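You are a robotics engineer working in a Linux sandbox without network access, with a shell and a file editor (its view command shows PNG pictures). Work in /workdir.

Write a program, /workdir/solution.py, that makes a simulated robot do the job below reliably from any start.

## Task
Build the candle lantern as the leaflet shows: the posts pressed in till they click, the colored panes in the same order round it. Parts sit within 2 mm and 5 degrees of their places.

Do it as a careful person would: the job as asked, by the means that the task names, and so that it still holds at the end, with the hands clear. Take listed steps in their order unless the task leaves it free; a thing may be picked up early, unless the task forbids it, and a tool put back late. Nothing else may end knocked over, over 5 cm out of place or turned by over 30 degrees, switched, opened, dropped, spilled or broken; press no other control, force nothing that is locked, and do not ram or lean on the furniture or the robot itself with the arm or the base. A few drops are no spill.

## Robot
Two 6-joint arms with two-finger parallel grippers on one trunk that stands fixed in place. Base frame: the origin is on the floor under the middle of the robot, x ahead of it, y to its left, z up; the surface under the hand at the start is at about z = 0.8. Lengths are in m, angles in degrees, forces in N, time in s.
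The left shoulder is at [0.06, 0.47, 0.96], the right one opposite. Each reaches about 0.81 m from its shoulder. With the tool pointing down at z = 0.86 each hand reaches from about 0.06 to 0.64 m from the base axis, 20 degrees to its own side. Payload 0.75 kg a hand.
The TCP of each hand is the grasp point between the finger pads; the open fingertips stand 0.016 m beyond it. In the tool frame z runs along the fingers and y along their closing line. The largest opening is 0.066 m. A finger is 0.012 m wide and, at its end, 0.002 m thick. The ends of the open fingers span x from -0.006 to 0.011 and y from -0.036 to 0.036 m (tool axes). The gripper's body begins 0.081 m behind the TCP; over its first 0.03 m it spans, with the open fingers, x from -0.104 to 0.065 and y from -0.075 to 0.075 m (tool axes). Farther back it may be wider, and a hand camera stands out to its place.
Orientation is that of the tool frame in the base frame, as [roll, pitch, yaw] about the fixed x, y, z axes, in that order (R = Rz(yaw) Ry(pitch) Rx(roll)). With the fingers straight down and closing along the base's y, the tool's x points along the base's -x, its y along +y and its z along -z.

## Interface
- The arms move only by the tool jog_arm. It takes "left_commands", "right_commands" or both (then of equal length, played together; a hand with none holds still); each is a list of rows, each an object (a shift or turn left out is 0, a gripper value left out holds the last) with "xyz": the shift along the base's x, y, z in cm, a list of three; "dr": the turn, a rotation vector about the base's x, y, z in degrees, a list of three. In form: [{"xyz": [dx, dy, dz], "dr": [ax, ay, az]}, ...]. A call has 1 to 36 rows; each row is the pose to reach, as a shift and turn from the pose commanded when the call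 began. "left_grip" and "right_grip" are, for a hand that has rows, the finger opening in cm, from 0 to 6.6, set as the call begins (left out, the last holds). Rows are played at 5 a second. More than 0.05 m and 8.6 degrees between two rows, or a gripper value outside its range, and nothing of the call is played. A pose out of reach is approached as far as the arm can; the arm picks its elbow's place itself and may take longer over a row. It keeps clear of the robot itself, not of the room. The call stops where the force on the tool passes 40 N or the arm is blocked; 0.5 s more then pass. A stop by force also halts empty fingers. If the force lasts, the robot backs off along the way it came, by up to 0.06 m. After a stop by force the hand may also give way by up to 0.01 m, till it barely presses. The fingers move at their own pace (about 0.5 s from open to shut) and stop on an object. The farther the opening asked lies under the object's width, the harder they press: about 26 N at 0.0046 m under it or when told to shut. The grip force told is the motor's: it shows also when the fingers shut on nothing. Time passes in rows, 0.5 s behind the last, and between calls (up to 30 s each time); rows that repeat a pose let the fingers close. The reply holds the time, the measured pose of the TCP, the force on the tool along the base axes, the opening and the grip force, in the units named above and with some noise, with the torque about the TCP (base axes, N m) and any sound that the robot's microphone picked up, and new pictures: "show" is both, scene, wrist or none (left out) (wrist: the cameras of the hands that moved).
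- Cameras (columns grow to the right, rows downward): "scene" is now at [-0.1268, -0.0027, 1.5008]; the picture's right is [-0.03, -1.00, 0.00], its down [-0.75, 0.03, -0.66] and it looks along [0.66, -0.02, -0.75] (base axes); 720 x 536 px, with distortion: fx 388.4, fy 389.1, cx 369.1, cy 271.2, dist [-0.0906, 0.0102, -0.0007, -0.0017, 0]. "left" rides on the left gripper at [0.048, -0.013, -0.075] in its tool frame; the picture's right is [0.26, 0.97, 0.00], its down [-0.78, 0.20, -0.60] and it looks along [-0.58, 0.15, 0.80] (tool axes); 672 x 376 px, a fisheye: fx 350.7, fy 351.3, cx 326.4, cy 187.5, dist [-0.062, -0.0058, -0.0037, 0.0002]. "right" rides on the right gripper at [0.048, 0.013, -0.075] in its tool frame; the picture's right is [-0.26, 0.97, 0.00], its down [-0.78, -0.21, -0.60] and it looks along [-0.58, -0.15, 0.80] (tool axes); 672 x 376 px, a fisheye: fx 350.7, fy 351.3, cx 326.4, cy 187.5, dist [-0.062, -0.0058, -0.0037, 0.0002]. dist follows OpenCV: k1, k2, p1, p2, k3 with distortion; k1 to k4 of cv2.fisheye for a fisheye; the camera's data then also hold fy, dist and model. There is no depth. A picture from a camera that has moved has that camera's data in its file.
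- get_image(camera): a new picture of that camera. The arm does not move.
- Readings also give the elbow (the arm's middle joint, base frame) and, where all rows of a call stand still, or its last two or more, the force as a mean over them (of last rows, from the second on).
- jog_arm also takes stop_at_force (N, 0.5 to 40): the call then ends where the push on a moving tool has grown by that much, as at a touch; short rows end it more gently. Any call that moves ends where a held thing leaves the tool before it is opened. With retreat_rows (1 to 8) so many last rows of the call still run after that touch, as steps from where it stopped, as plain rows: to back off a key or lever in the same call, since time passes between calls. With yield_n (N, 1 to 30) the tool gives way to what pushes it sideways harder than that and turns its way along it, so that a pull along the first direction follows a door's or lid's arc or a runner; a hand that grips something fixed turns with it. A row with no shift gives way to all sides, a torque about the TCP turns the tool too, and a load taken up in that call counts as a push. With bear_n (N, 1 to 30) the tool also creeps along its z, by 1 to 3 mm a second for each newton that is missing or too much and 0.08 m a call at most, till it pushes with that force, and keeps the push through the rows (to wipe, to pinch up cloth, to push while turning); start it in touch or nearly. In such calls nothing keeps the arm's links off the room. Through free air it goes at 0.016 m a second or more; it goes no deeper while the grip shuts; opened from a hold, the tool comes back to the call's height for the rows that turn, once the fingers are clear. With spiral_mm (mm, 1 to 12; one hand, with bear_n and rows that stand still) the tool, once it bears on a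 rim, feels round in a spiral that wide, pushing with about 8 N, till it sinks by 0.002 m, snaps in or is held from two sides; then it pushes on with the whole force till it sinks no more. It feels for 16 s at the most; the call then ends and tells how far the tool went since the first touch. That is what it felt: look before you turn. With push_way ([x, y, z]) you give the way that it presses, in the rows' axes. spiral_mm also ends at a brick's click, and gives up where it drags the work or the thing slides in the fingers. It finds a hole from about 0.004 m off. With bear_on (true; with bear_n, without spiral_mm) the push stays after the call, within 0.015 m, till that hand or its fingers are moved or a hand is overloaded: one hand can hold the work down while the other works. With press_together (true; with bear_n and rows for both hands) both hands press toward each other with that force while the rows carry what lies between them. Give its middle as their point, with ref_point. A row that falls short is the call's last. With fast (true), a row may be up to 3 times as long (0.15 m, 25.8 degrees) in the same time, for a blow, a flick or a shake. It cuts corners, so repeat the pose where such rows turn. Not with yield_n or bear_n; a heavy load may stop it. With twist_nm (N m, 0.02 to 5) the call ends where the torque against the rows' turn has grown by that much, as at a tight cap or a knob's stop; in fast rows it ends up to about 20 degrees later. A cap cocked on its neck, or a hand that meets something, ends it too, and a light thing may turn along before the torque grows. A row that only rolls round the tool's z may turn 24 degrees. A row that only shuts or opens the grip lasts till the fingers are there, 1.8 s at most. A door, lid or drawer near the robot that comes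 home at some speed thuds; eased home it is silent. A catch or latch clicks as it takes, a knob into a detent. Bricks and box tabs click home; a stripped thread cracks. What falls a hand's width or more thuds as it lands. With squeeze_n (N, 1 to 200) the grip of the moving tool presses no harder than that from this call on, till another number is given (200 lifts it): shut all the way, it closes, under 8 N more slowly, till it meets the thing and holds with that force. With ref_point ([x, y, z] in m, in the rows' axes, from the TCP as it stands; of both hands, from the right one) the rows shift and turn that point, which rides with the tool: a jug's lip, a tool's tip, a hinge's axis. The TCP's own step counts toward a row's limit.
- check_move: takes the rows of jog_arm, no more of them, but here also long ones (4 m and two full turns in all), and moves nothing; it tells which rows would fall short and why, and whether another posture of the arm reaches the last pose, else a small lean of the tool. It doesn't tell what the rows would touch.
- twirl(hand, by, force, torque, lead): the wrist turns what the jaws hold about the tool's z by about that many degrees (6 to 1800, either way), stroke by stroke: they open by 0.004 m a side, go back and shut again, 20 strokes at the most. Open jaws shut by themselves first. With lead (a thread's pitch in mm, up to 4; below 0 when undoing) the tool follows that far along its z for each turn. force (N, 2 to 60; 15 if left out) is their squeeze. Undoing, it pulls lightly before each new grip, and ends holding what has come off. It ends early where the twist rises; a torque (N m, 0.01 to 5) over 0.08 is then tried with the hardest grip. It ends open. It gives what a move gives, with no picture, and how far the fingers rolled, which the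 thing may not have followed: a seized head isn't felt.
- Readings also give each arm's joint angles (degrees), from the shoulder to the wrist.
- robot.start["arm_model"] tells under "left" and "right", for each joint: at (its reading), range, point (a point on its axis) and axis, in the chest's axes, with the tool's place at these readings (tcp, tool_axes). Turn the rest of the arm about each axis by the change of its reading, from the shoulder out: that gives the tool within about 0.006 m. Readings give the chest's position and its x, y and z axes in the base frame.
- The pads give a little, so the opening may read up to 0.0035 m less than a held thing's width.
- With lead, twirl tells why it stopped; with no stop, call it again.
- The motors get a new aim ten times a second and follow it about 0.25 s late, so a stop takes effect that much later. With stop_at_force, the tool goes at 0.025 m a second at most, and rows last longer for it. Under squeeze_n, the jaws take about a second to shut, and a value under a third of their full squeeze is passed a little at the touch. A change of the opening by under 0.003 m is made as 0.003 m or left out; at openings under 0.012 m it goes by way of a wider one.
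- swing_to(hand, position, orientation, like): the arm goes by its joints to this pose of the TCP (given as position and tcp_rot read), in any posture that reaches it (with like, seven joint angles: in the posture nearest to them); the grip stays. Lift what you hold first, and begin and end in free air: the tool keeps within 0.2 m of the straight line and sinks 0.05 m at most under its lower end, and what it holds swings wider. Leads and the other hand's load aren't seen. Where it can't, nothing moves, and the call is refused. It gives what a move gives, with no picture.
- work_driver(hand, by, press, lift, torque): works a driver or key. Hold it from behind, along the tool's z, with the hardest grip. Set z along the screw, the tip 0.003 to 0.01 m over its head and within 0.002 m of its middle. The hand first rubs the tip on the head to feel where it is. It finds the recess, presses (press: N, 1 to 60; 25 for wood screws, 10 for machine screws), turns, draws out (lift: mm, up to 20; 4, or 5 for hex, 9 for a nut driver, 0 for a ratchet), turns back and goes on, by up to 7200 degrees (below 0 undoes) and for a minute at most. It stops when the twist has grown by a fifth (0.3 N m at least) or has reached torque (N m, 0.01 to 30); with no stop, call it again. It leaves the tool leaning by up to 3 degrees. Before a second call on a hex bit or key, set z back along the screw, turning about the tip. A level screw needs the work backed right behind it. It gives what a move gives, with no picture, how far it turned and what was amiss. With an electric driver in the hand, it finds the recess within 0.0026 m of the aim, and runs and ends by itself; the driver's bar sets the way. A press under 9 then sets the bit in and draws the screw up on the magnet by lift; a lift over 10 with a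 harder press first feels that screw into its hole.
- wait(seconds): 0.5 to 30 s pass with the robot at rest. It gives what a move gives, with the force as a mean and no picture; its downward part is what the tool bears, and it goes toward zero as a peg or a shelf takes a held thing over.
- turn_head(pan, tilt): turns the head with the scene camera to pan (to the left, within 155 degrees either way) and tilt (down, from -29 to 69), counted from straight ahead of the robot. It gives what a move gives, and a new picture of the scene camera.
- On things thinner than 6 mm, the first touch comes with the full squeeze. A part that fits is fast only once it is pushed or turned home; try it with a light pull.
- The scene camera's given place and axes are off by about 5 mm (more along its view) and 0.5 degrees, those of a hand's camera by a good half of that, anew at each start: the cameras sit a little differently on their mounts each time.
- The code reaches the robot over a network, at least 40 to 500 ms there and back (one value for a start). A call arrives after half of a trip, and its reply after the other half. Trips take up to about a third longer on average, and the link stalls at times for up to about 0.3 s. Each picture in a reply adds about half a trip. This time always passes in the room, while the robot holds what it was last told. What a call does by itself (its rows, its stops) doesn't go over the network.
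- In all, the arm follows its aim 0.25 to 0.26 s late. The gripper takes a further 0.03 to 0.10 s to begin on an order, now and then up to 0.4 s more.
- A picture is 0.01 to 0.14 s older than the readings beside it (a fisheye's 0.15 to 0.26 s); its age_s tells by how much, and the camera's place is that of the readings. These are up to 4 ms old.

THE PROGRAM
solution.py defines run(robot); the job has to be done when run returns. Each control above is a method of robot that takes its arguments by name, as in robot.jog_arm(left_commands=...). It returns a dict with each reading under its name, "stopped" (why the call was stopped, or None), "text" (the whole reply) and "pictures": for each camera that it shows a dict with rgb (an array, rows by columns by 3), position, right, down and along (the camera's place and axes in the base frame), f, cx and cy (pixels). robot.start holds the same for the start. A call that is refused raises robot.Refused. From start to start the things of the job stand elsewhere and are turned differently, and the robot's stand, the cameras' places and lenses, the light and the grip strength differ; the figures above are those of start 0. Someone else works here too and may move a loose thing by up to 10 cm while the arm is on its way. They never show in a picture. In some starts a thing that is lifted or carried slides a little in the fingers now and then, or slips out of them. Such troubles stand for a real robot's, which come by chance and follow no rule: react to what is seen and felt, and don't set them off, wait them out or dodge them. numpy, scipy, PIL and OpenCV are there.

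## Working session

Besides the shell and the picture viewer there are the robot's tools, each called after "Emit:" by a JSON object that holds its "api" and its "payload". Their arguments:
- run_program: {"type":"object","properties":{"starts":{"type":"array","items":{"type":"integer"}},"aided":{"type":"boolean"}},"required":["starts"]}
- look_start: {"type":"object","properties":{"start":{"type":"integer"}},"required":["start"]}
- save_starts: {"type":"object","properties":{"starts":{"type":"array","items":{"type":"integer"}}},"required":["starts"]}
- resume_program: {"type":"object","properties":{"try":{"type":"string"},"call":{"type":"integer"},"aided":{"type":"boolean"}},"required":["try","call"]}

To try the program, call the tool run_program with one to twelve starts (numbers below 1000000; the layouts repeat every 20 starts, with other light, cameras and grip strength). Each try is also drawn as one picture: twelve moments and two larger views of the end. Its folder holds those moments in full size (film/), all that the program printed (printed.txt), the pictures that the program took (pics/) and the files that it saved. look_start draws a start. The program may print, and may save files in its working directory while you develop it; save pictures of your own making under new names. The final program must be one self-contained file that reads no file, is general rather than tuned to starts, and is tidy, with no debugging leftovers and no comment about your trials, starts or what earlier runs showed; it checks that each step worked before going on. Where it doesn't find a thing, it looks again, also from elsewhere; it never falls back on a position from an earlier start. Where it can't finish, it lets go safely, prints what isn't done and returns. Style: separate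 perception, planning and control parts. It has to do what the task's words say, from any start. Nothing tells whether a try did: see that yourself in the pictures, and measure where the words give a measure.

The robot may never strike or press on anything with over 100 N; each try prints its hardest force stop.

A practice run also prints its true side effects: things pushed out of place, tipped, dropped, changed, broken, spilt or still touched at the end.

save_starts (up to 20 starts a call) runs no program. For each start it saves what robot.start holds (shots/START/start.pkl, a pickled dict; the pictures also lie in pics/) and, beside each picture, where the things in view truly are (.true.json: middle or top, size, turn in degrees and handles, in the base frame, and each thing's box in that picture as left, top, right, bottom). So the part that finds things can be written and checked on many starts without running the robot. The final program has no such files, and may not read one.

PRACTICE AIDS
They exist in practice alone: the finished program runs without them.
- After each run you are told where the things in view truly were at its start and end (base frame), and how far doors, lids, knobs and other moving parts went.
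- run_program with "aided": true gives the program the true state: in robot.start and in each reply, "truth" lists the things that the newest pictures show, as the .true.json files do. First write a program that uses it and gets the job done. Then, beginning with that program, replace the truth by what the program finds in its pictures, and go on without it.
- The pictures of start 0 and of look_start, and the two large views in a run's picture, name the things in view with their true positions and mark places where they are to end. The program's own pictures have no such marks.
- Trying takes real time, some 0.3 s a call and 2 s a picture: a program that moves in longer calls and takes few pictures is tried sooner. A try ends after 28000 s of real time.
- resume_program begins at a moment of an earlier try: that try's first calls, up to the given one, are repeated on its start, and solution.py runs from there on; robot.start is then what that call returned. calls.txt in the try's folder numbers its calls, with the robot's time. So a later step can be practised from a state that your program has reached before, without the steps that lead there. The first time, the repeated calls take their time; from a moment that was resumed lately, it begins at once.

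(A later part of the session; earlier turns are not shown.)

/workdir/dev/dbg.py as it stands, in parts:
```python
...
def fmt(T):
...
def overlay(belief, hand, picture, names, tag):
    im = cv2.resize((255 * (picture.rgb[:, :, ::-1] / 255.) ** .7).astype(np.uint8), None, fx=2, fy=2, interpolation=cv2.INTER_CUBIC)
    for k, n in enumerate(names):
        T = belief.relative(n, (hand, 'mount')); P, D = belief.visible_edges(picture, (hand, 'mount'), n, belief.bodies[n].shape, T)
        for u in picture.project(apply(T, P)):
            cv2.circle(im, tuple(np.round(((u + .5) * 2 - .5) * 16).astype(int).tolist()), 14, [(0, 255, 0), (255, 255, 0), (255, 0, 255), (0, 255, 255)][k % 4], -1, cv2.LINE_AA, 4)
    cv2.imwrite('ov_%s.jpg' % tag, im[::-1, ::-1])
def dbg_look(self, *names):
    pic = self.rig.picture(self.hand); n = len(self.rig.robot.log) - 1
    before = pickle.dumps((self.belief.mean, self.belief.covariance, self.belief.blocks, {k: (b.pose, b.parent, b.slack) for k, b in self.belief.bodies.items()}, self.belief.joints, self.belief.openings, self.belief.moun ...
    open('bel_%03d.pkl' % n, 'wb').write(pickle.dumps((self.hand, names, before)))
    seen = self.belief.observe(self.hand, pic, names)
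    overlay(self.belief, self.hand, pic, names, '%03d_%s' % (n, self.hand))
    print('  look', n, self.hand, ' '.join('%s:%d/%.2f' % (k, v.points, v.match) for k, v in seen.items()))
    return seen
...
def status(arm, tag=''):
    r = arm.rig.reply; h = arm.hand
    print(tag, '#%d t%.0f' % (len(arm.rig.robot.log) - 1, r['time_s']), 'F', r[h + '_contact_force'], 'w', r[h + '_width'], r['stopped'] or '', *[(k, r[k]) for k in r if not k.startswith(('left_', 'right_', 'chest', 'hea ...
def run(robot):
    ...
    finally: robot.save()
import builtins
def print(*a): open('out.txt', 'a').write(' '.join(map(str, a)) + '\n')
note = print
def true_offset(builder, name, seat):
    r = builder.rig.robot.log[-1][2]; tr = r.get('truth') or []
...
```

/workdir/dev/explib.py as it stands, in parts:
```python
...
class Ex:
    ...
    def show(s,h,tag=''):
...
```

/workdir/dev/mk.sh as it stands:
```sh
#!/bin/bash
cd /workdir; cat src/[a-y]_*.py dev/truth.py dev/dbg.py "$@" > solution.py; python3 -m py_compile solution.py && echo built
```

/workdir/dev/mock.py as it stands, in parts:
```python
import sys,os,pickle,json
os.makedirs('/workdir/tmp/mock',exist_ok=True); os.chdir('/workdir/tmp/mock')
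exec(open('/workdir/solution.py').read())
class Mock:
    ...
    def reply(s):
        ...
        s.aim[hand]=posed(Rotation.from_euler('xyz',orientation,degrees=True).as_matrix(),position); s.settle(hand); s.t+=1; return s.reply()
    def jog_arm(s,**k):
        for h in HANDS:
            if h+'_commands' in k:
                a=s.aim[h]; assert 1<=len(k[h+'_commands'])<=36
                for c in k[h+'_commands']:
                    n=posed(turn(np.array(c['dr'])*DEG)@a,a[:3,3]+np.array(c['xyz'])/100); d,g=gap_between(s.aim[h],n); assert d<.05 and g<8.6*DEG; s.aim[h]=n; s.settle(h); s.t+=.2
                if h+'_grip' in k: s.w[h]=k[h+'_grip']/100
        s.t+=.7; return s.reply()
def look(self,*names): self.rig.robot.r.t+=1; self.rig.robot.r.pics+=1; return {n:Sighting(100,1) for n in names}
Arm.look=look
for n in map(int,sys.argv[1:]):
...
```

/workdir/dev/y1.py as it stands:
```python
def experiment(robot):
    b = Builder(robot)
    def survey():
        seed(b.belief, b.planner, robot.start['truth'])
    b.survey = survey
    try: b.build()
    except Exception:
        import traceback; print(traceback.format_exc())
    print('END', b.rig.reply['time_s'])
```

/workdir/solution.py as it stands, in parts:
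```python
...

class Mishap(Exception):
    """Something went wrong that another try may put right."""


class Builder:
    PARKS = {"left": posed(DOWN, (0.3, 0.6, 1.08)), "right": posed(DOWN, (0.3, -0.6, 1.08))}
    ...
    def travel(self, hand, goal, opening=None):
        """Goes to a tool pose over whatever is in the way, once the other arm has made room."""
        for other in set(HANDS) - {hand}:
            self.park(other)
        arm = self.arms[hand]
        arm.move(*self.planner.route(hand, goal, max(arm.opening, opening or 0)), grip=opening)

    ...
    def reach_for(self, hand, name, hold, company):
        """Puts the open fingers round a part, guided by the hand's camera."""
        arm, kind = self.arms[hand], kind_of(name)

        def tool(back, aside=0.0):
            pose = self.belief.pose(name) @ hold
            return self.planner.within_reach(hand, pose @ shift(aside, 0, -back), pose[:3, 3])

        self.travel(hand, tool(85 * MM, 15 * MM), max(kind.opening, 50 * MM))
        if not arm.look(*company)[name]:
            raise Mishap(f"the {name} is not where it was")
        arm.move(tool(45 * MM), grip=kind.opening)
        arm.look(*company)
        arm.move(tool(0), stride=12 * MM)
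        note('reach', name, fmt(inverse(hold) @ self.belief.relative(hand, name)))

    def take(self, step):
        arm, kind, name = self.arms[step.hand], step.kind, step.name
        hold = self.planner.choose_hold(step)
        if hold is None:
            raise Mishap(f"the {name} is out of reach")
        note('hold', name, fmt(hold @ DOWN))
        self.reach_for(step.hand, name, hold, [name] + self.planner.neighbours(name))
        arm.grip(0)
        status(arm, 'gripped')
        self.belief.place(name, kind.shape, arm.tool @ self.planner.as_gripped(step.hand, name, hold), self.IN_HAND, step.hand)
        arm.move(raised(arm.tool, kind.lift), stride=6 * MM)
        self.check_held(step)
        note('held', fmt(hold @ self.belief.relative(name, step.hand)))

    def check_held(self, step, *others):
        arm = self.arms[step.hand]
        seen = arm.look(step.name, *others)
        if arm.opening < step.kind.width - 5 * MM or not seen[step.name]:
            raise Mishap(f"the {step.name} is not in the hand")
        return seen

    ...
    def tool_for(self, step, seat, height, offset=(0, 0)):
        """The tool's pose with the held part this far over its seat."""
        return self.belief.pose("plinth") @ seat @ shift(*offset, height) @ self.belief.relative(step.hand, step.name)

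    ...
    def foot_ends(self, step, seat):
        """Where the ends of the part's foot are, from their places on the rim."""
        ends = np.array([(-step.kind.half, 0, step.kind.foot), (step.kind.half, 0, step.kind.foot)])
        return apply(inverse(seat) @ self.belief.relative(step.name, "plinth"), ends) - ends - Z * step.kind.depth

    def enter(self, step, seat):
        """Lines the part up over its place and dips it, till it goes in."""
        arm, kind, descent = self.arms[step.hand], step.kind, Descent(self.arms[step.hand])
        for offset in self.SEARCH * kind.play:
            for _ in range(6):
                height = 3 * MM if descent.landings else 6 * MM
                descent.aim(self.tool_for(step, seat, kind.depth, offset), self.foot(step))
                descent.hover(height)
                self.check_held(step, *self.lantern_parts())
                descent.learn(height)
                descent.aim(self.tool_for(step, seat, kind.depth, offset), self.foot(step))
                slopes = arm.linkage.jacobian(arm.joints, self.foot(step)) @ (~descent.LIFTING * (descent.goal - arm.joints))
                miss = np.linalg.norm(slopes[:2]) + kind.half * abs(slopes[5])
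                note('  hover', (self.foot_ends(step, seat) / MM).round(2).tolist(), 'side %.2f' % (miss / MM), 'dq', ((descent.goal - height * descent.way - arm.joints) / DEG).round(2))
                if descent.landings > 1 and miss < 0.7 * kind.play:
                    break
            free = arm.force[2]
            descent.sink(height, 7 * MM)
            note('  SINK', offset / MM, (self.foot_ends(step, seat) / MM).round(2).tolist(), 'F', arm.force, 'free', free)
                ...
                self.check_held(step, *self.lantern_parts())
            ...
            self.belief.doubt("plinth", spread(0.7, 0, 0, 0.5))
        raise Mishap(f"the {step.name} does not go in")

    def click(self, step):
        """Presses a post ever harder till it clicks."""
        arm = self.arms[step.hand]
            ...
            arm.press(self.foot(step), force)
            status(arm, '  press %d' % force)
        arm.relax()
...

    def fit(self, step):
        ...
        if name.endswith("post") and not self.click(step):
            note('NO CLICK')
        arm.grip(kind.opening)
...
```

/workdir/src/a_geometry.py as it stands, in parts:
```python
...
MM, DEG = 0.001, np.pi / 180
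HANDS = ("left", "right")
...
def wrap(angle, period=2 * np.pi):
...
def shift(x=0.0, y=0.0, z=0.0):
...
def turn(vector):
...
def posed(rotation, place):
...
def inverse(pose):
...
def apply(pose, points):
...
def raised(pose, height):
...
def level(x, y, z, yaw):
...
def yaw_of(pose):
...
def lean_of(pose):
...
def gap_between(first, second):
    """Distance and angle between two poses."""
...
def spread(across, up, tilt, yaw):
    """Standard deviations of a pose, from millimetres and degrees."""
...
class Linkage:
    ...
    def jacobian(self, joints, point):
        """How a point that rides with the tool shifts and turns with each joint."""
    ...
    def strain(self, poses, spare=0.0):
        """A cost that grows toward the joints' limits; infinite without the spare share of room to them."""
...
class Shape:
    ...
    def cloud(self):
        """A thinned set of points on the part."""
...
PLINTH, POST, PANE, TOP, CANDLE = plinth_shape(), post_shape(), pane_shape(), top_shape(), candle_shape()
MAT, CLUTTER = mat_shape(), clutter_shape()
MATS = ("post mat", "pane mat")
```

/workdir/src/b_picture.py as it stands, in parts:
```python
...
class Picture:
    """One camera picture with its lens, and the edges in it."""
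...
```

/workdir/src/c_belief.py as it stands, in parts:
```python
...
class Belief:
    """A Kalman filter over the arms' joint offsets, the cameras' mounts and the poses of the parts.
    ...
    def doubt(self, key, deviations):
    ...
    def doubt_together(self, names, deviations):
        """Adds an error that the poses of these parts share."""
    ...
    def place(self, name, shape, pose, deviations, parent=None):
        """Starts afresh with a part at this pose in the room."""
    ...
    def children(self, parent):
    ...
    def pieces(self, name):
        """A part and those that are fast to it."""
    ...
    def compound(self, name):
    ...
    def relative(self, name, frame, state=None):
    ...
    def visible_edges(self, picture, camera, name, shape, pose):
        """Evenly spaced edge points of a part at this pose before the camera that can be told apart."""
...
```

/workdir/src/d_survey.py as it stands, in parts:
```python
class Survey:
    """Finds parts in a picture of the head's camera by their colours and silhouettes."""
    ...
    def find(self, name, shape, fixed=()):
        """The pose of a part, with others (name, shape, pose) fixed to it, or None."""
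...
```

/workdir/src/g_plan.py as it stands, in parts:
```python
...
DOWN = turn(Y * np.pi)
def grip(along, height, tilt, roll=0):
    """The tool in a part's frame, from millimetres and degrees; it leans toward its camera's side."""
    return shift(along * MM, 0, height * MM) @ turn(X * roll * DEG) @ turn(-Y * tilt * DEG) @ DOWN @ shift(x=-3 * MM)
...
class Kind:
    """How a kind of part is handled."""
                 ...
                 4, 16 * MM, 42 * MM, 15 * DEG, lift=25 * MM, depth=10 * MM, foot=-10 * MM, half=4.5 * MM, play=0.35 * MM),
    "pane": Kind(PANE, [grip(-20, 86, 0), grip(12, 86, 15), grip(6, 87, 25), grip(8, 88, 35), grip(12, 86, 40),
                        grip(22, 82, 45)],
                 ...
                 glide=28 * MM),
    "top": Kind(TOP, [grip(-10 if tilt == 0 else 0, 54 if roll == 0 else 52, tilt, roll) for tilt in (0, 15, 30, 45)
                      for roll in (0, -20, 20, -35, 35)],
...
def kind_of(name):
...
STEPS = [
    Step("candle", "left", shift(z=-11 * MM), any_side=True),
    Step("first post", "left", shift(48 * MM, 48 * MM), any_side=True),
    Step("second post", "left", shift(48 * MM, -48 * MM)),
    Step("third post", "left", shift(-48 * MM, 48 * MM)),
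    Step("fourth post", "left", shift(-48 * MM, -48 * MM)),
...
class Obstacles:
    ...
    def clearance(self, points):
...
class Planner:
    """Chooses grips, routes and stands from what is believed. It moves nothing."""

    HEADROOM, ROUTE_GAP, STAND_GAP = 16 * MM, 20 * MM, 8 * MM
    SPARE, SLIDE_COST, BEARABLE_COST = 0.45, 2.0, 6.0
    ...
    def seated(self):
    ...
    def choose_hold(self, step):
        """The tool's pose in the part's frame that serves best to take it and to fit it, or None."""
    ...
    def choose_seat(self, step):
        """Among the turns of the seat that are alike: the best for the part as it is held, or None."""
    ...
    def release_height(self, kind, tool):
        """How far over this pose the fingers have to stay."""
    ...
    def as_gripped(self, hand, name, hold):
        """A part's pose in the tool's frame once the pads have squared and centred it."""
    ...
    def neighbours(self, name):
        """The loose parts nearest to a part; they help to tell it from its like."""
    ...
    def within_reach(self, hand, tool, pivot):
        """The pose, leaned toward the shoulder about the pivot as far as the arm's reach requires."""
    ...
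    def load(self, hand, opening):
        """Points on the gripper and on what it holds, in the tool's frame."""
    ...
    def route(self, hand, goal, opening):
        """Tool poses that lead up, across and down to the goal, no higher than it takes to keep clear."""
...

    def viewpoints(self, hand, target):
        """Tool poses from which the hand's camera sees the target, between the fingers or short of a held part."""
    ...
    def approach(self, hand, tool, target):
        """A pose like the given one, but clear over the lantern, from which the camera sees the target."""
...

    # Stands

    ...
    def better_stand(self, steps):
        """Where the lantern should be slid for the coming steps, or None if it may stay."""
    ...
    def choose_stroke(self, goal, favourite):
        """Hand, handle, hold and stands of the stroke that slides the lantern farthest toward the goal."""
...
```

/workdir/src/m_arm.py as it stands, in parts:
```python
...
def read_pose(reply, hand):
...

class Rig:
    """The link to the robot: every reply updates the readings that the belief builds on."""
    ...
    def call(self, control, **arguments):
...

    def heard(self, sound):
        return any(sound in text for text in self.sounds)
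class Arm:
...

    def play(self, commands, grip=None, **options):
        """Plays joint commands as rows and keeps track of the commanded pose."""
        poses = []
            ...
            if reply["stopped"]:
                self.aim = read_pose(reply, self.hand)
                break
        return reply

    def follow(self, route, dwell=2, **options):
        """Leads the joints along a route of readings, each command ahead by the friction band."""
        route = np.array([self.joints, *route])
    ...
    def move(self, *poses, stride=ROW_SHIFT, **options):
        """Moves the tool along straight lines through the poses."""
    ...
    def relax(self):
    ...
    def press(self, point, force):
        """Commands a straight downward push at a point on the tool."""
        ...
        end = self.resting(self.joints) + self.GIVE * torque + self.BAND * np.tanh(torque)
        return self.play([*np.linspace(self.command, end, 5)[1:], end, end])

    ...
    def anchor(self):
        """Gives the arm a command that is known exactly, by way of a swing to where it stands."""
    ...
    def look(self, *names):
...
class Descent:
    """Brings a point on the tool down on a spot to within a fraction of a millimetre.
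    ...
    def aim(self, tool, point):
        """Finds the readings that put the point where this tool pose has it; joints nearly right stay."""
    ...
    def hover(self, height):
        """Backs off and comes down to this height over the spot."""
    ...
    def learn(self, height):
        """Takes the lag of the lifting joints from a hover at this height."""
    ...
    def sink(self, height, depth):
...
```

```bash
cd /workdir && python3 - <<'E'
s=open('src/g_plan.py').read()
a=s.index('    "pane": Kind('); b=s.index('    "top": Kind(')
s=s[:a]+'''    "pane": Kind(PANE, [grip(-20, 86, 0), grip(-15, 86, 15), grip(-15, 87, 25), grip(-20, 88, 35), grip(-28, 86, 43)],
                 2, 3 * MM, 24 * MM, 28 * DEG, lift=25 * MM, depth=100 * MM, half=43 * MM, play=0.7 * MM, glide=20 * MM),
'''+s[b:]
s=s.replace('it leans toward its camera\'s side."""','it leans toward its camera, that is toward -x."""')
open('src/g_plan.py','w').write(s)

s=open('src/m_arm.py').read()
s=s.replace('''class Rig:''','''class Mishap(Exception):
    """Something went wrong that another try may put right."""


class Rig:''')
s=s.replace('''    def heard(self''','''    def head_picture(self, pan, tilt):
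        return Picture(self.call("turn_head", pan=pan, tilt=tilt)["pictures"]["scene"])

    def heard(self''')
s=s.replace('''    def play(self, commands, grip=None, **options):
        """Plays joint commands as rows and keeps track of the commanded pose."""''','''    def play(self, commands, grip=None, may_stop=False, **options):
        """Plays joint commands as rows and keeps track of the commanded pose."""''')
s=s.replace('''                self.aim = read_pose(reply, self.hand)
                break
''','''                self.aim = read_pose(reply, self.hand)
                note('STOPPED', reply["text"])
                if may_stop:
                    break
                raise Mishap(f"the {self.hand} arm was stopped: {reply['stopped']}")
''')
s=s.replace("return self.play([*np.linspace(self.command, end, 5)[1:], end, end])","return self.play([*np.linspace(self.command, end, 5)[1:], end, end], may_stop=True)")
open('src/m_arm.py','w').write(s)
E
cat > src/p_job.py <<'E'


# ======================================================================================
# The job: each step is done, checked, and tried again where it went wrong
# ======================================================================================

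class Builder:
    PARKS = {"left": posed(DOWN, (0.3, 0.6, 1.08)), "right": posed(DOWN, (0.3, -0.6, 1.08))}
    GAZES = ((0, 50), (14, 42), (-14, 58))
    SURVEYED = {"mat": spread(3, 0.5, 0.2, 1), "plinth": spread(3, 0.5, 0.2, 2), "top": spread(3, 3, 3, 2),
                "pane": spread(4, 1, 1.5, 1.5), "post": spread(6, 1, 1.5, 3), "candle": spread(5, 4, 10, 0.1)}
    FALLEN, HEAD_ERROR = spread(8, 3, 5, 8), spread(9, 0, 0, 0)
    IN_HAND = np.array([1 * MM, 0.5 * MM, 1 * MM, 1.5 * DEG, 2 * DEG, 1.5 * DEG])
    SEARCH = np.array([(0, 0), (0, 0), (0, 0), (1, 0), (-1, 0), (0, 1), (0, -1), (0, 0),
                       (1, 1), (-1, -1), (1, -1), (-1, 1), (2, 0), (-2, 0), (0, 2), (0, -2)])
    TRIES = 5

    def __init__(self, robot):
        self.rig = Rig(robot)
        self.belief, self.arms = self.rig.belief, self.rig.arms
        self.planner = Planner(self.belief)
        self.steps, self.first_survey, self.oriented, self.origins = list(STEPS), None, set(), {}

    # Getting about

    def travel(self, hand, goal, opening=None):
        """Goes to a tool pose over whatever is in the way, once the other arm has made room."""
        for other in set(HANDS) - {hand}:
            self.park(other)
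        arm = self.arms[hand]
        opening = None if self.belief.children(hand) else opening
        arm.move(*self.planner.route(hand, goal, max(arm.opening, opening or 0)), grip=opening)

    def park(self, hand):
        arm = self.arms[hand]
        if gap_between(arm.tool, self.PARKS[hand])[0] > 0.06:
            arm.move(*self.planner.route(hand, self.PARKS[hand], arm.opening))

    def let_go(self, hand, kind):
        """Opens the fingers and draws them back along their length."""
        arm = self.arms[hand]
        arm.grip(kind.loose)
        for back, opening in ((35 * MM, None), (40 * MM, 60 * MM)):
            arm.move(self.planner.within_reach(hand, arm.tool @ shift(z=-back), arm.tool[:3, 3]), stride=14 * MM, grip=opening)

    # Finding things

    def locate(self, survey):
        """The poses, by name, of what a survey finds of the mats, the lantern and the loose parts."""
        if not survey.mats:
            return {}
        fixed = [(name, self.belief.bodies[name].shape, self.belief.bodies[name].pose) for name in self.planner.seated()]
        found = {**dict(zip(MATS, survey.mats)), "plinth": survey.find("plinth", PLINTH, fixed)}
        loose = [step.name for step in self.steps if step.name not in self.belief.children(step.hand)]
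        for name in reversed(loose):
            found[name] = survey.find(name, kind_of(name).shape)
        posts = [name for name in loose if name.endswith("post") and found[name] is not None]
        found.update(zip(posts, sorted((found[name] for name in posts), key=lambda pose: (lean_of(pose) < 1, pose[1, 3]))))
        return {name: pose for name, pose in found.items() if pose is not None}

    def survey(self):
        """Starts afresh with all that stands on the table, as the head's camera sees it."""
        for hand in HANDS:
            self.park(hand)
        wanted = {"plinth", self.steps[0].name} - set(self.belief.children(self.steps[0].hand))
        for pan, tilt in self.GAZES:
            survey = Survey(self.rig.head_picture(pan, tilt), self.first_survey)
            found = self.locate(survey)
            note('survey', {name: fmt(pose) for name, pose in found.items()})
            if wanted <= set(found):
                break
        else:
            raise Mishap(f"the {' and the '.join(wanted - set(found))} cannot be found")
        self.first_survey = self.first_survey or survey
        if "plinth" in self.belief.bodies:
            before = yaw_of(self.belief.pose("plinth"))
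            found["plinth"] = level(*found["plinth"][:3, 3], before + wrap(yaw_of(found["plinth"]) - before, 90 * DEG))
        for name in self.belief.children(None):
            del self.belief.bodies[name]
        for name, pose in found.items():
            deviations = self.SURVEYED[name.split()[-1]] if lean_of(pose) < 1 else self.FALLEN
            self.belief.place(name, MAT if name in MATS else kind_of(name).shape, pose, deviations)
        self.belief.doubt_together(found, self.HEAD_ERROR)
        self.oriented.clear()

    def inspect(self, hand, name, views=1, company=()):
        """Looks at a part with a hand's camera, from other sides too if it does not show."""
        target = apply(self.belief.pose(name), self.belief.compound(name).cloud().mean(0))
        tried = []
        for tool in self.planner.viewpoints(hand, target):
            if len(tried) < 4 and all(gap_between(tool, other)[1] > 35 * DEG for other in tried):
                tried.append(tool)
                self.travel(hand, tool, 66 * MM)
                seen = self.arms[hand].look(*self.belief.children(hand), name, *company)[name]
                views -= bool(seen)
                if views == 0:
                    return
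        raise Mishap(f"the {name} is not where it was")

    def orient(self, hand):
        """Ties a hand's sense of place to the lantern and the mats."""
        if hand not in self.oriented:
            self.inspect(hand, "plinth", 2, MATS)
            self.oriented.add(hand)

    # Taking hold

    def reach_for(self, hand, name, hold, company):
        """Puts the open fingers round a part, guided by the hand's camera, which follows the first of the company."""
        arm, kind = self.arms[hand], kind_of(name)

        def tool(back, aside=0.0):
            pose = self.belief.pose(name) @ hold
            return self.planner.within_reach(hand, pose @ shift(aside, 0, -back), pose[:3, 3])

        self.travel(hand, tool(85 * MM, 15 * MM), max(kind.opening, 50 * MM))
        if not arm.look(*company)[company[0]]:
            raise Mishap(f"the {name} is not where it was")
        arm.move(tool(45 * MM), grip=kind.opening)
        if arm.look(*company)[company[0]].missing:
            raise Mishap(f"the {name} has been moved")
        arm.move(tool(0), stride=12 * MM)
        note('reach', name, fmt(inverse(hold) @ self.belief.relative(hand, name)))

    def take(self, step):
        arm, kind, name = self.arms[step.hand], step.kind, step.name
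        hold = self.planner.choose_hold(step)
        if hold is None:
            raise Mishap(f"the {name} is out of reach")
        note('hold', name, fmt(hold @ DOWN), 'tilt %.0f' % (lean_of(hold @ DOWN) / DEG))
        self.reach_for(step.hand, name, hold, [name] + self.planner.neighbours(name))
        arm.grip(0)
        status(arm, 'gripped')
        self.origins[name] = self.belief.pose(name)
        self.belief.place(name, kind.shape, arm.tool @ self.planner.as_gripped(step.hand, name, hold), self.IN_HAND, step.hand)
        arm.move(raised(arm.tool, kind.lift), stride=6 * MM)
        self.check_held(step)
        note('held', fmt(hold @ self.belief.relative(name, step.hand)))

    def feels_held(self, step):
        return step.kind.width / 3 < self.arms[step.hand].opening < step.kind.width + 6 * MM

    def check_held(self, step, *others):
        arm = self.arms[step.hand]
        seen = arm.look(step.name, *others) if self.feels_held(step) else {}
        if seen and not seen[step.name]:
            self.belief.doubt(step.name, 2.5 * Belief.GRIP_SLACK)
            seen = arm.look(step.name, *others)
        if not seen.get(step.name):
            raise Mishap(f"the {step.name} is not in the hand")
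        return seen

    # Fitting

    def tool_for(self, step, seat, height, offset=(0, 0)):
        """The tool's pose with the held part this far over its seat."""
        return self.belief.pose("plinth") @ seat @ shift(*offset, height) @ self.belief.relative(step.hand, step.name)

    def foot(self, step):
        return apply(self.belief.pose(step.name), Z * step.kind.foot)

    def foot_ends(self, step, seat):
        """Where the ends of the part's foot are, from their places on the rim."""
        ends = np.array([(-step.kind.half, 0, step.kind.foot), (step.kind.half, 0, step.kind.foot)])
        return apply(inverse(seat) @ self.belief.relative(step.name, "plinth"), ends) - ends - Z * step.kind.depth

    def check_both(self, step):
        if self.check_held(step, "plinth")["plinth"].missing:
            raise Mishap("the lantern has been moved")

    def carry(self, step):
        """Brings the held part to just over its seat, and returns that."""
        kind, hand = step.kind, step.hand
        seat = self.planner.choose_seat(step)
        if seat is None:
            raise Mishap(f"the {step.name}'s place is out of reach")
        rim = apply(self.belief.pose("plinth") @ seat, Z * (kind.foot + kind.depth))
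        self.travel(hand, self.planner.approach(hand, self.tool_for(step, seat, 0), rim))
        self.check_both(step)
        above = self.tool_for(step, seat, kind.depth + 22 * MM)
        self.travel(hand, self.planner.within_reach(hand, above, rim))
        self.check_both(step)
        return seat

    def enter(self, step, seat):
        """Lines the part up over its place and dips it, till it goes in."""
        arm, kind, descent = self.arms[step.hand], step.kind, Descent(self.arms[step.hand])
        for offset in self.SEARCH * kind.play:
            for _ in range(6):
                height = 3 * MM if descent.landings else 6 * MM
                descent.aim(self.tool_for(step, seat, kind.depth, offset), self.foot(step))
                descent.hover(height)
                self.check_both(step)
                descent.learn(height)
                descent.aim(self.tool_for(step, seat, kind.depth, offset), self.foot(step))
                slopes = arm.linkage.jacobian(arm.joints, self.foot(step)) @ (~descent.LIFTING * (descent.goal - arm.joints))
                miss = np.linalg.norm(slopes[:2]) + kind.half * abs(slopes[5])
                note('  hover', (self.foot_ends(step, seat) / MM).round(2).tolist(), 'side %.2f' % (miss / MM), 'dq', ((descent.goal - height * descent.way - arm.joints) / DEG).round(2))
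                if descent.landings > 1 and miss < 0.7 * kind.play:
                    break
            free = arm.force[2]
            descent.sink(height, 7 * MM)
            note('  SINK', offset / MM, (self.foot_ends(step, seat) / MM).round(2).tolist(), 'F', arm.force, 'free', free)
            if arm.force[2] - free < 6 and self.foot_ends(step, seat)[:, 2].max() < -3.5 * MM:
                self.check_held(step, "plinth")
                note('  seen', (self.foot_ends(step, seat) / MM).round(2).tolist())
                if self.foot_ends(step, seat)[:, 2].max() < -3 * MM:
                    return
            self.belief.doubt("plinth", spread(0.7, 0, 0, 0.5))
        raise Mishap(f"the {step.name} does not go in")

    def click(self, step):
        """Presses a post ever harder till it clicks."""
        arm = self.arms[step.hand]
        for force in (12, 20, 28, 36, 44, 52):
            if self.rig.heard("snap"):
                break
            arm.press(self.foot(step), force)
            status(arm, '  press %d' % force)
        arm.relax()
        return self.rig.heard("snap")

    def fit(self, step):
        arm, kind, name = self.arms[step.hand], step.kind, step.name
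        seat = self.carry(step)
        self.rig.sounds.clear()
        self.enter(step, seat)
        height = self.planner.release_height(kind, self.tool_for(step, seat, 0))
        arm.move(self.tool_for(step, seat, height), stride=max(2 * MM, kind.depth / 12))
        status(arm, 'lowered'); note((self.foot_ends(step, seat) / MM).round(2).tolist(), 'release', height)
        fast = name.endswith("post") and self.click(step)
        if name.endswith("post") and not fast:
            note('NO CLICK')
        self.belief.place(name, kind.shape, self.belief.pose("plinth") @ seat, spread(1, 2, 1, 2), "plinth")
        self.belief.doubt("plinth", spread(1.5, 0, 0, 1))
        self.let_go(step.hand, kind)
        seen = arm.look("plinth", name)
        note('RESULT', name, seen[name], fmt(inverse(seat) @ self.belief.relative(name, "plinth")), true_offset(self, name, seat))
        self.belief.place(name, kind.shape, self.belief.pose("plinth") @ seat, spread(0.3, 0.1, 0.1, 0.3) * (not fast), "plinth")

    # Sliding the lantern

    def slide(self, goal, favourite):
        for _ in range(5):
            distance, angle = gap_between(self.planner.lantern, goal)
            stroke = self.planner.choose_stroke(goal, favourite) if distance > 6 * MM or angle > 4 * DEG else None
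            if stroke is None:
                return
            hand, name, hold, stands = stroke
            note('stroke', hand, name, fmt(hold @ DOWN), fmt(stands[0]), fmt(stands[-1]))
            arm = self.arms[hand]
            self.orient(hand)
            self.reach_for(hand, name, hold, ["plinth"] + [name] * (name not in self.belief.pieces("plinth")))
            arm.grip(0)
            status(arm, 'gripped')
            held = inverse(self.planner.lantern) @ arm.tool
            arm.move(*(stands[1:] @ held))
            status(arm, 'slid')
            pose = arm.tool @ inverse(held) @ inverse(self.planner.quarter)
            self.belief.place("plinth", PLINTH, level(*pose[:2, 3], self.belief.pose("plinth")[2, 3], yaw_of(pose)), spread(4, 0.5, 0.2, 4))
            self.let_go(hand, kind_of(name))
            self.inspect(hand, "plinth", 1, MATS)
            note('slid to', fmt(self.planner.lantern), 'goal', fmt(goal))

    # The whole

    def do(self, step):
        held = step.name in self.belief.children(step.hand)
        if step.name not in self.belief.bodies:
            self.survey()
        self.orient(step.hand)
        if not held and (step.name == "candle" or lean_of(self.belief.pose(step.name)) > 1):
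            self.inspect(step.hand, step.name, 2, self.planner.neighbours(step.name))
            note('inspected', fmt(self.belief.pose(step.name)))
        for _ in range(3):
            goal = self.planner.better_stand([later for later in self.steps if later.hand == step.hand])
            if goal is None:
                break
            self.slide(goal, step.hand)
        if not held:
            self.take(step)
        self.fit(step)

    def recover(self, step):
        """Frees the hands from whatever they touch, keeps a part that is still held, and looks round."""
        for hand, arm in self.arms.items():
            if hand == step.hand and step.name in self.belief.children(hand):
                if self.feels_held(step):
                    continue
                del self.belief.bodies[step.name]
            if gap_between(arm.tool, self.PARKS[hand])[0] > 0.06:
                arm.grip(min(66 * MM, arm.opening + 12 * MM), may_stop=True)
        self.survey()
        for arm in self.arms.values():
            arm.anchor()

    def build(self):
        for arm in self.arms.values():
            arm.anchor()
        failures = 0
        while self.steps and failures < self.TRIES:
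            step = self.steps[0]
            note('=====', step.name)
            try:
                if failures:
                    self.recover(step)
                self.do(step)
                self.steps.pop(0)
                failures = 0
            except Mishap as mishap:
                print(f"While fitting the {step.name}: {mishap}.")
                failures += 1
        for hand in HANDS:
            self.park(hand)
E
python3 - <<'E'
s=open('/workdir/dev/dbg.py').read()
s=s.replace("{k: (b.pose, b.parent, b.slack) for","{k: (b.pose, b.parent, b.slack, b.fast) for")
s=s.replace("belief.visible_edges(picture, (hand, 'mount'), n, belief.bodies[n].shape, T)","belief.visible_edges(picture, (hand, 'mount'), n, belief.compound(n), T)")
s=s.replace("import builtins\ndef print(*a): open('out.txt', 'a').write(' '.join(map(str, a)) + '\\n')\nnote = print","import builtins\ndef note(*a): open('out.txt', 'a').write(' '.join(map(str, a)) + '\\n')\ndef print(*a): note('PRINT', *a); builtins.print(*a)")
open('/workdir/dev/dbg.py','w').write(s)
open('/workdir/dev/y2.py','w').write('''def experiment(robot):
    b = Builder(robot)
    try: b.build()
    except Exception:
        import traceback; print(traceback.format_exc())
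    print('END', b.rig.reply['time_s'], 'left', [s.name for s in b.steps])
''')
s=open('/workdir/dev/mock.py').read()
s=s.replace("    def jog_arm(s","    def turn_head(s,pan,tilt): return {**s.reply(),'pictures':s.start['pictures']}\n    def jog_arm(s")
s=s.replace("Arm.look=look","Arm.look=look; Builder.feels_held=lambda s,step: True")
open('/workdir/dev/mock.py','w').write(s)
E
dev/mk.sh dev/y2.py; export OMP_NUM_THREADS=1; (python3 dev/p3.py 1 3 4 8 10 15 16 17 19 > tmp/a.txt 2>&1 & python3 dev/mock.py 0 1 2 12 ; wait); cat tmp/a.txt | cut -c1-320 | sed 's/  */ /g'
```

```text
built
gripped #13 t57 F [0, 0, 0] w 0.036  ('heard', 'snap')
slid #14 t59 F [0, 0, 0] w 0.036  ('heard', 'snap')
gripped #22 t83 F [0, 0, 0] w 0.036  ('heard', 'snap')
lowered #30 t114 F [0, 0, 0] w 0.036  ('heard', 'snap')
gripped #37 t134 F [0, 0, 0] w 0.036  ('heard', 'snap')
lowered #48 t169 F [0, 0, 0] w 0.036  ('heard', 'snap')
gripped #56 t188 F [0, 0, 0] w 0.036  ('heard', 'snap')
lowered #63 t214 F [0, 0, 0] w 0.036  ('heard', 'snap')
gripped #71 t236 F [0, 0, 0] w 0.036  ('heard', 'snap')
lowered #82 t273 F [0, 0, 0] w 0.036  ('heard', 'snap')
gripped #90 t294 F [0, 0, 0] w 0.036  ('heard', 'snap')
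lowered #98 t325 F [0, 0, 0] w 0.036  ('heard', 'snap')
gripped #110 t366 F [0, 0, 0] w 0.036  ('heard', 'snap')
slid #111 t369 F [0, 0, 0] w 0.036  ('heard', 'snap')
gripped #119 t391 F [0, 0, 0] w 0.036  ('heard', 'snap')
lowered #126 t419 F [0, 0, 0] w 0.036  ('heard', 'snap')
gripped #134 t443 F [0, 0, 0] w 0.036  ('heard', 'snap')
lowered #146 t487 F [0, 0, 0] w 0.036  ('heard', 'snap')
gripped #153 t507 F [0, 0, 0] w 0.036  ('heard', 'snap')
lowered #160 t531 F [0, 0, 0] w 0.036  ('heard', 'snap')
gripped #167 t553 F [0, 0, 0] w 0.036  ('heard', 'snap')
lowered #178 t590 F [0, 0, 0] w 0.036  ('heard', 'snap')
gripped #185 t608 F [0, 0, 0] w 0.036  ('heard', 'snap')
lowered #192 t634 F [0, 0, 0] w 0.036  ('heard', 'snap')
END 647.9000000000063 left []
0 cpu 24 pics 118 limits 0 PRINT END 647.9000000000063 left []
gripped #13 t51 F [0, 0, 0] w 0.036  ('heard', 'snap')
lowered #21 t81 F [0, 0, 0] w 0.036  ('heard', 'snap')
gripped #29 t105 F [0, 0, 0] w 0.036  ('heard', 'snap')
lowered #40 t141 F [0, 0, 0] w 0.036  ('heard', 'snap')
gripped #48 t161 F [0, 0, 0] w 0.036  ('heard', 'snap')
lowered #55 t186 F [0, 0, 0] w 0.036  ('heard', 'snap')
gripped #63 t205 F [0, 0, 0] w 0.036  ('heard', 'snap')
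lowered #72 t242 F [0, 0, 0] w 0.036  ('heard', 'snap')
gripped #81 t268 F [0, 0, 0] w 0.036  ('heard', 'snap')
lowered #88 t294 F [0, 0, 0] w 0.036  ('heard', 'snap')
gripped #101 t350 F [0, 0, 0] w 0.036  ('heard', 'snap')
slid #102 t352 F [0, 0, 0] w 0.036  ('heard', 'snap')
gripped #111 t385 F [0, 0, 0] w 0.036  ('heard', 'snap')
lowered #122 t425 F [0, 0, 0] w 0.036  ('heard', 'snap')
gripped #129 t446 F [0, 0, 0] w 0.036  ('heard', 'snap')
lowered #140 t482 F [0, 0, 0] w 0.036  ('heard', 'snap')
gripped #149 t515 F [0, 0, 0] w 0.036  ('heard', 'snap')
slid #150 t522 F [0, 0, 0] w 0.036  ('heard', 'snap')
gripped #159 t553 F [0, 0, 0] w 0.036  ('heard', 'snap')
lowered #170 t590 F [0, 0, 0] w 0.036  ('heard', 'snap')
gripped #177 t609 F [0, 0, 0] w 0.036  ('heard', 'snap')
lowered #189 t650 F [0, 0, 0] w 0.036  ('heard', 'snap')
gripped #196 t667 F [0, 0, 0] w 0.036  ('heard', 'snap')
lowered #203 t692 F [0, 0, 0] w 0.036  ('heard', 'snap')
END 706.000000000015 left []
1 cpu 26 pics 122 limits 0 PRINT END 706.000000000015 left []
gripped #14 t58 F [0, 0, 0] w 0.036  ('heard', 'snap')
lowered #21 t80 F [0, 0, 0] w 0.036  ('heard', 'snap')
gripped #29 t104 F [0, 0, 0] w 0.036  ('heard', 'snap')
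lowered #40 t139 F [0, 0, 0] w 0.036  ('heard', 'snap')
gripped #48 t158 F [0, 0, 0] w 0.036  ('heard', 'snap')
lowered #55 t182 F [0, 0, 0] w 0.036  ('heard', 'snap')
gripped #63 t202 F [0, 0, 0] w 0.036  ('heard', 'snap')
lowered #70 t227 F [0, 0, 0] w 0.036  ('heard', 'snap')
gripped #78 t248 F [0, 0, 0] w 0.036  ('heard', 'snap')
lowered #85 t273 F [0, 0, 0] w 0.036  ('heard', 'snap')
gripped #98 t315 F [0, 0, 0] w 0.036  ('heard', 'snap')
slid #99 t318 F [0, 0, 0] w 0.036  ('heard', 'snap')
gripped #107 t342 F [0, 0, 0] w 0.036  ('heard', 'snap')
lowered #114 t368 F [0, 0, 0] w 0.036  ('heard', 'snap')
gripped #123 t400 F [0, 0, 0] w 0.036  ('heard', 'snap')
lowered #135 t444 F [0, 0, 0] w 0.036  ('heard', 'snap')
gripped #142 t463 F [0, 0, 0] w 0.036  ('heard', 'snap')
lowered #149 t489 F [0, 0, 0] w 0.036  ('heard', 'snap')
gripped #156 t510 F [0, 0, 0] w 0.036  ('heard', 'snap')
lowered #163 t535 F [0, 0, 0] w 0.036  ('heard', 'snap')
gripped #170 t555 F [0, 0, 0] w 0.036  ('heard', 'snap')
lowered #177 t577 F [0, 0, 0] w 0.036  ('heard', 'snap')
END 591.199999999998 left []
2 cpu 27 pics 107 limits 0 PRINT END 591.199999999998 left []
gripped #13 t54 F [0, 0, 0] w 0.036  ('heard', 'snap')
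LIMIT left [112.71  72.17  23.8  -64.67 120.17 157.53]
LIMIT left [112.71  74.56  23.57 -63.21 118.92 160.46]
LIMIT left [112.71  74.56  23.57 -63.21 118.92 160.46]
LIMIT left [112.71  74.56  23.57 -63.21 118.92 160.46]
LIMIT left [112.95  73.86  24.04 -63.39 119.07 160.11]
LIMIT left [112.92  70.8   24.73 -64.65 120.18 157.56]
LIMIT left [112.92  70.8   24.73 -64.65 120.18 157.56]
lowered #21 t87 F [0, 0, 0] w 0.036  ('heard', 'snap')
gripped #28 t106 F [0, 0, 0] w 0.036  ('heard', 'snap')
lowered #39 t140 F [0, 0, 0] w 0.036  ('heard', 'snap')
gripped #47 t158 F [0, 0, 0] w 0.036  ('heard', 'snap')
lowered #58 t194 F [0, 0, 0] w 0.036  ('heard', 'snap')
gripped #66 t213 F [0, 0, 0] w 0.036  ('heard', 'snap')
lowered #77 t250 F [0, 0, 0] w 0.036  ('heard', 'snap')
gripped #85 t271 F [0, 0, 0] w 0.036  ('heard', 'snap')
lowered #96 t308 F [0, 0, 0] w 0.036  ('heard', 'snap')
gripped #109 t349 F [0, 0, 0] w 0.036  ('heard', 'snap')
slid #110 t351 F [0, 0, 0] w 0.036  ('heard', 'snap')
gripped #118 t374 F [0, 0, 0] w 0.036  ('heard', 'snap')
lowered #125 t401 F [0, 0, 0] w 0.036  ('heard', 'snap')
gripped #132 t421 F [0, 0, 0] w 0.036  ('heard', 'snap')
lowered #139 t450 F [0, 0, 0] w 0.036  ('heard', 'snap')
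gripped #146 t469 F [0, 0, 0] w 0.036  ('heard', 'snap')
lowered #157 t506 F [0, 0, 0] w 0.036  ('heard', 'snap')
gripped #165 t528 F [0, 0, 0] w 0.036  ('heard', 'snap')
lowered #177 t569 F [0, 0, 0] w 0.036  ('heard', 'snap')
gripped #184 t589 F [0, 0, 0] w 0.036  ('heard', 'snap')
lowered #191 t612 F [0, 0, 0] w 0.036  ('heard', 'snap')
END 626.2000000000041 left []
12 cpu 21 pics 123 limits 7 PRINT END 626.2000000000041 left []
 1 ca:15 fi:0 se:0 th:0 fo:12 [ lth0 7 gap 9 ] pi:35^8 [ lse0 13 gap 8 ] bl:35^8 gr:43^18 [ lfo0 20 gap 7 ] ye:35^8 to:36 t 6.5
 3 ca:15 fi:0 se:0 th:0 fo:0 [ rfo0 6 gap 9 ] pi:0 bl:15 gr:35^8 ye:35^8 to:20 t 5.3
 4 ca:15 fi:0 se:0 th:0 fo:0 [ rse0 8 gap 3 ] pi:15 bl:43^18 gr:15 ye:35^8 to:25 t 5.7
 8 ca:0 fi:0 se:0 th:0 fo:0 [ rth0 7 gap 12 ] pi:0 bl:15 gr:25 [ rfi12 16 gap 7 ] ye:15 to:20 t 4.6
 10 [ lpl0 5 gap 0 ] ca:0 fi:12 se:12 th:12 [ lth12 15 gap 7 ] fo:12 [ lth0 9 gap 8 ] pi:25 bl:25 gr:43^18 [ rpi35 16 gap 7 ] ye:25 to:25 t 3.4
 15 ca:0 fi:0 se:0 th:0 fo:12 [ rth12 9 gap 10 ] pi:43^18 bl:15 gr:43^18 ye:15 to:30 t 3.0
 16 ca:15 fi:12 se:0 th:0 fo:0 [ rse0 7 gap 11 ] pi:0 bl:15 gr:25 ye:35^8 to:15 t 3.5
 17 [ lpl0 5 gap 10 ] ca:0 fi:0 se:0 th:0 fo:12 [ lfi0 8 gap 10 ] pi:25 [ lfi0 17 gap 8 ] bl:43^18 gr:25 ye:35^8 to:36 t 4.8
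 19 [ lpl0 6 gap 11 ] ca:0 fi:0 se:24 th:0 fo:0 [ lth0 7 gap 8 ] pi:35^8 [ lth0 11 gap 8 ] bl:43^18 gr:43^18 [ lfi12 21 gap 7 ] ye:35^8 to:38 t 5.7
```

```bash
cd /workdir && python3 - <<'E'
s=open('src/g_plan.py').read()
a=s.index('    def viewpoints'); b=s.index('    # Stands')
s=s[:a]+'''    def viewpoints(self, hand, target, like=None):
        """Tool poses, the best first, from which the hand's camera sees the target past the fingers and their load.

        They keep over the tallest part, wherever that may stand. Those turned like a given pose are preferred.
        """
        linkage, eye = self.linkages[hand], self.belief.mounts[hand][:3, 3]
        heading, obstacles = yaw_of(posed(np.outer(target - linkage.shoulder, X), target)), self.obstacles()
        sight = self.SIGHT_WITH_LOAD if self.belief.children(hand) else self.SIGHT
        cloud, views = self.load(hand, 66 * MM), []
        for yaw, tilt, distance in itertools.product(range(-80, 81, 20), range(0, 41, 10), (0.23, 0.27, 0.31, 0.35)):
            rotation = turn(Z * (heading + yaw * DEG)) @ turn(-Y * tilt * DEG) @ DOWN
            tool = posed(rotation, target - apply(rotation, eye * (1, 0, 1) + distance * sight))
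            cost = linkage.strain(tool) + 10 * distance
            cost += (yaw / 60) ** 2 + (tilt / 30) ** 2 if like is None else gap_between(tool, like)[1] / (40 * DEG)
            points = apply(tool, cloud)
            if np.isfinite(cost) and points[:, 2].min() > self.SAFE_HEIGHT and obstacles.clearance(points) > self.ROUTE_GAP:
                views.append((cost, tool))
        return [tool for _, tool in sorted(views, key=lambda view: view[0])]

'''+s[b:]
s=s.replace('HEADROOM, ROUTE_GAP, STAND_GAP = 16 * MM, 20 * MM, 8 * MM','HEADROOM, ROUTE_GAP, STAND_GAP, SAFE_HEIGHT = 16 * MM, 20 * MM, 8 * MM, 0.945')
open('src/g_plan.py','w').write(s)
s=open('src/p_job.py').read()
s=s.replace('def inspect(self, hand, name, views=1, company=()):','def inspect(self, hand, name, views=1, company=(), like=None):').replace('self.planner.viewpoints(hand, target):','self.planner.viewpoints(hand, target, like):')
s=s.replace('''        rim = apply(self.belief.pose("plinth") @ seat, Z * (kind.foot + kind.depth))
        self.travel(hand, self.planner.approach(hand, self.tool_for(step, seat, 0), rim))
        self.check_both(step)
''','''        self.inspect(hand, "plinth", like=self.tool_for(step, seat, 0))
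        rim = apply(self.belief.pose("plinth") @ seat, Z * (kind.foot + kind.depth))
''')
open('src/p_job.py','w').write(s)
s=open('dev/dbg.py').read()
s=s.replace("    print('  look'","    note('  look'").replace("    print(tag,","    note(tag,")
open('dev/dbg.py','w').write(s)
E
dev/mk.sh dev/y2.py; export OMP_NUM_THREADS=1; (python3 dev/mock.py 3 4 7 10 11 13 14 > tmp/a.txt 2>&1 & sleep 1; sed 's#tmp/mock#tmp/mock2#g' dev/mock.py > tmp/mock2.py; python3 tmp/mock2.py 0 1 2 6 12 19 15 2>&1 | grep -v ^END ; wait); grep -v ^END tmp/a.txt | cut -c1-320
```

```text
built
0 cpu 32 pics 118 limits 0 PRINT END 648.2000000000066 left []
1 cpu 25 pics 118 limits 0 PRINT END 693.1000000000122 left []
2 cpu 23 pics 111 limits 0 PRINT END 608.500000000001 left []
6 cpu 22 pics 124 limits 0 PRINT END 661.0000000000082 left []
12 cpu 19 pics 115 limits 0 PRINT END 599.299999999999 left []
While fitting the first post: the first post is not where it was.
While fitting the first post: the first post is not where it was.
While fitting the first post: the first post is not where it was.
While fitting the first post: the first post is not where it was.
While fitting the first post: the first post is not where it was.
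19 cpu 41 pics 21 limits 0 PRINT END 171.29999999999907 left ['first post', 'second post', 'third post', 'fourth post', 'pink pane', 'blue pane', 'green pane', 'yellow pane', 'top']
15 cpu 16 pics 111 limits 0 PRINT END 599.6999999999997 left []
3 cpu 28 pics 115 limits 0 PRINT END 606.0000000000002 left []
4 cpu 25 pics 110 limits 0 PRINT END 633.0000000000057 left []
7 cpu 29 pics 126 limits 0 PRINT END 680.5000000000113 left []
While fitting the candle: the candle is out of reach.
While fitting the candle: the candle is out of reach.
While fitting the candle: the candle is out of reach.
While fitting the candle: the candle is out of reach.
While fitting the candle: the candle is out of reach.
10 cpu 42 pics 20 limits 0 PRINT END 174.499999999999 left ['candle', 'first post', 'second post', 'third post', 'fourth post', 'pink pane', 'blue pane', 'green pane', 'yellow pane', 'top']
11 cpu 17 pics 103 limits 0 PRINT END 617.9000000000025 left []
13 cpu 17 pics 106 limits 0 PRINT END 596.3999999999983 left []
14 cpu 16 pics 118 limits 0 PRINT END 634.8000000000043 left []
```

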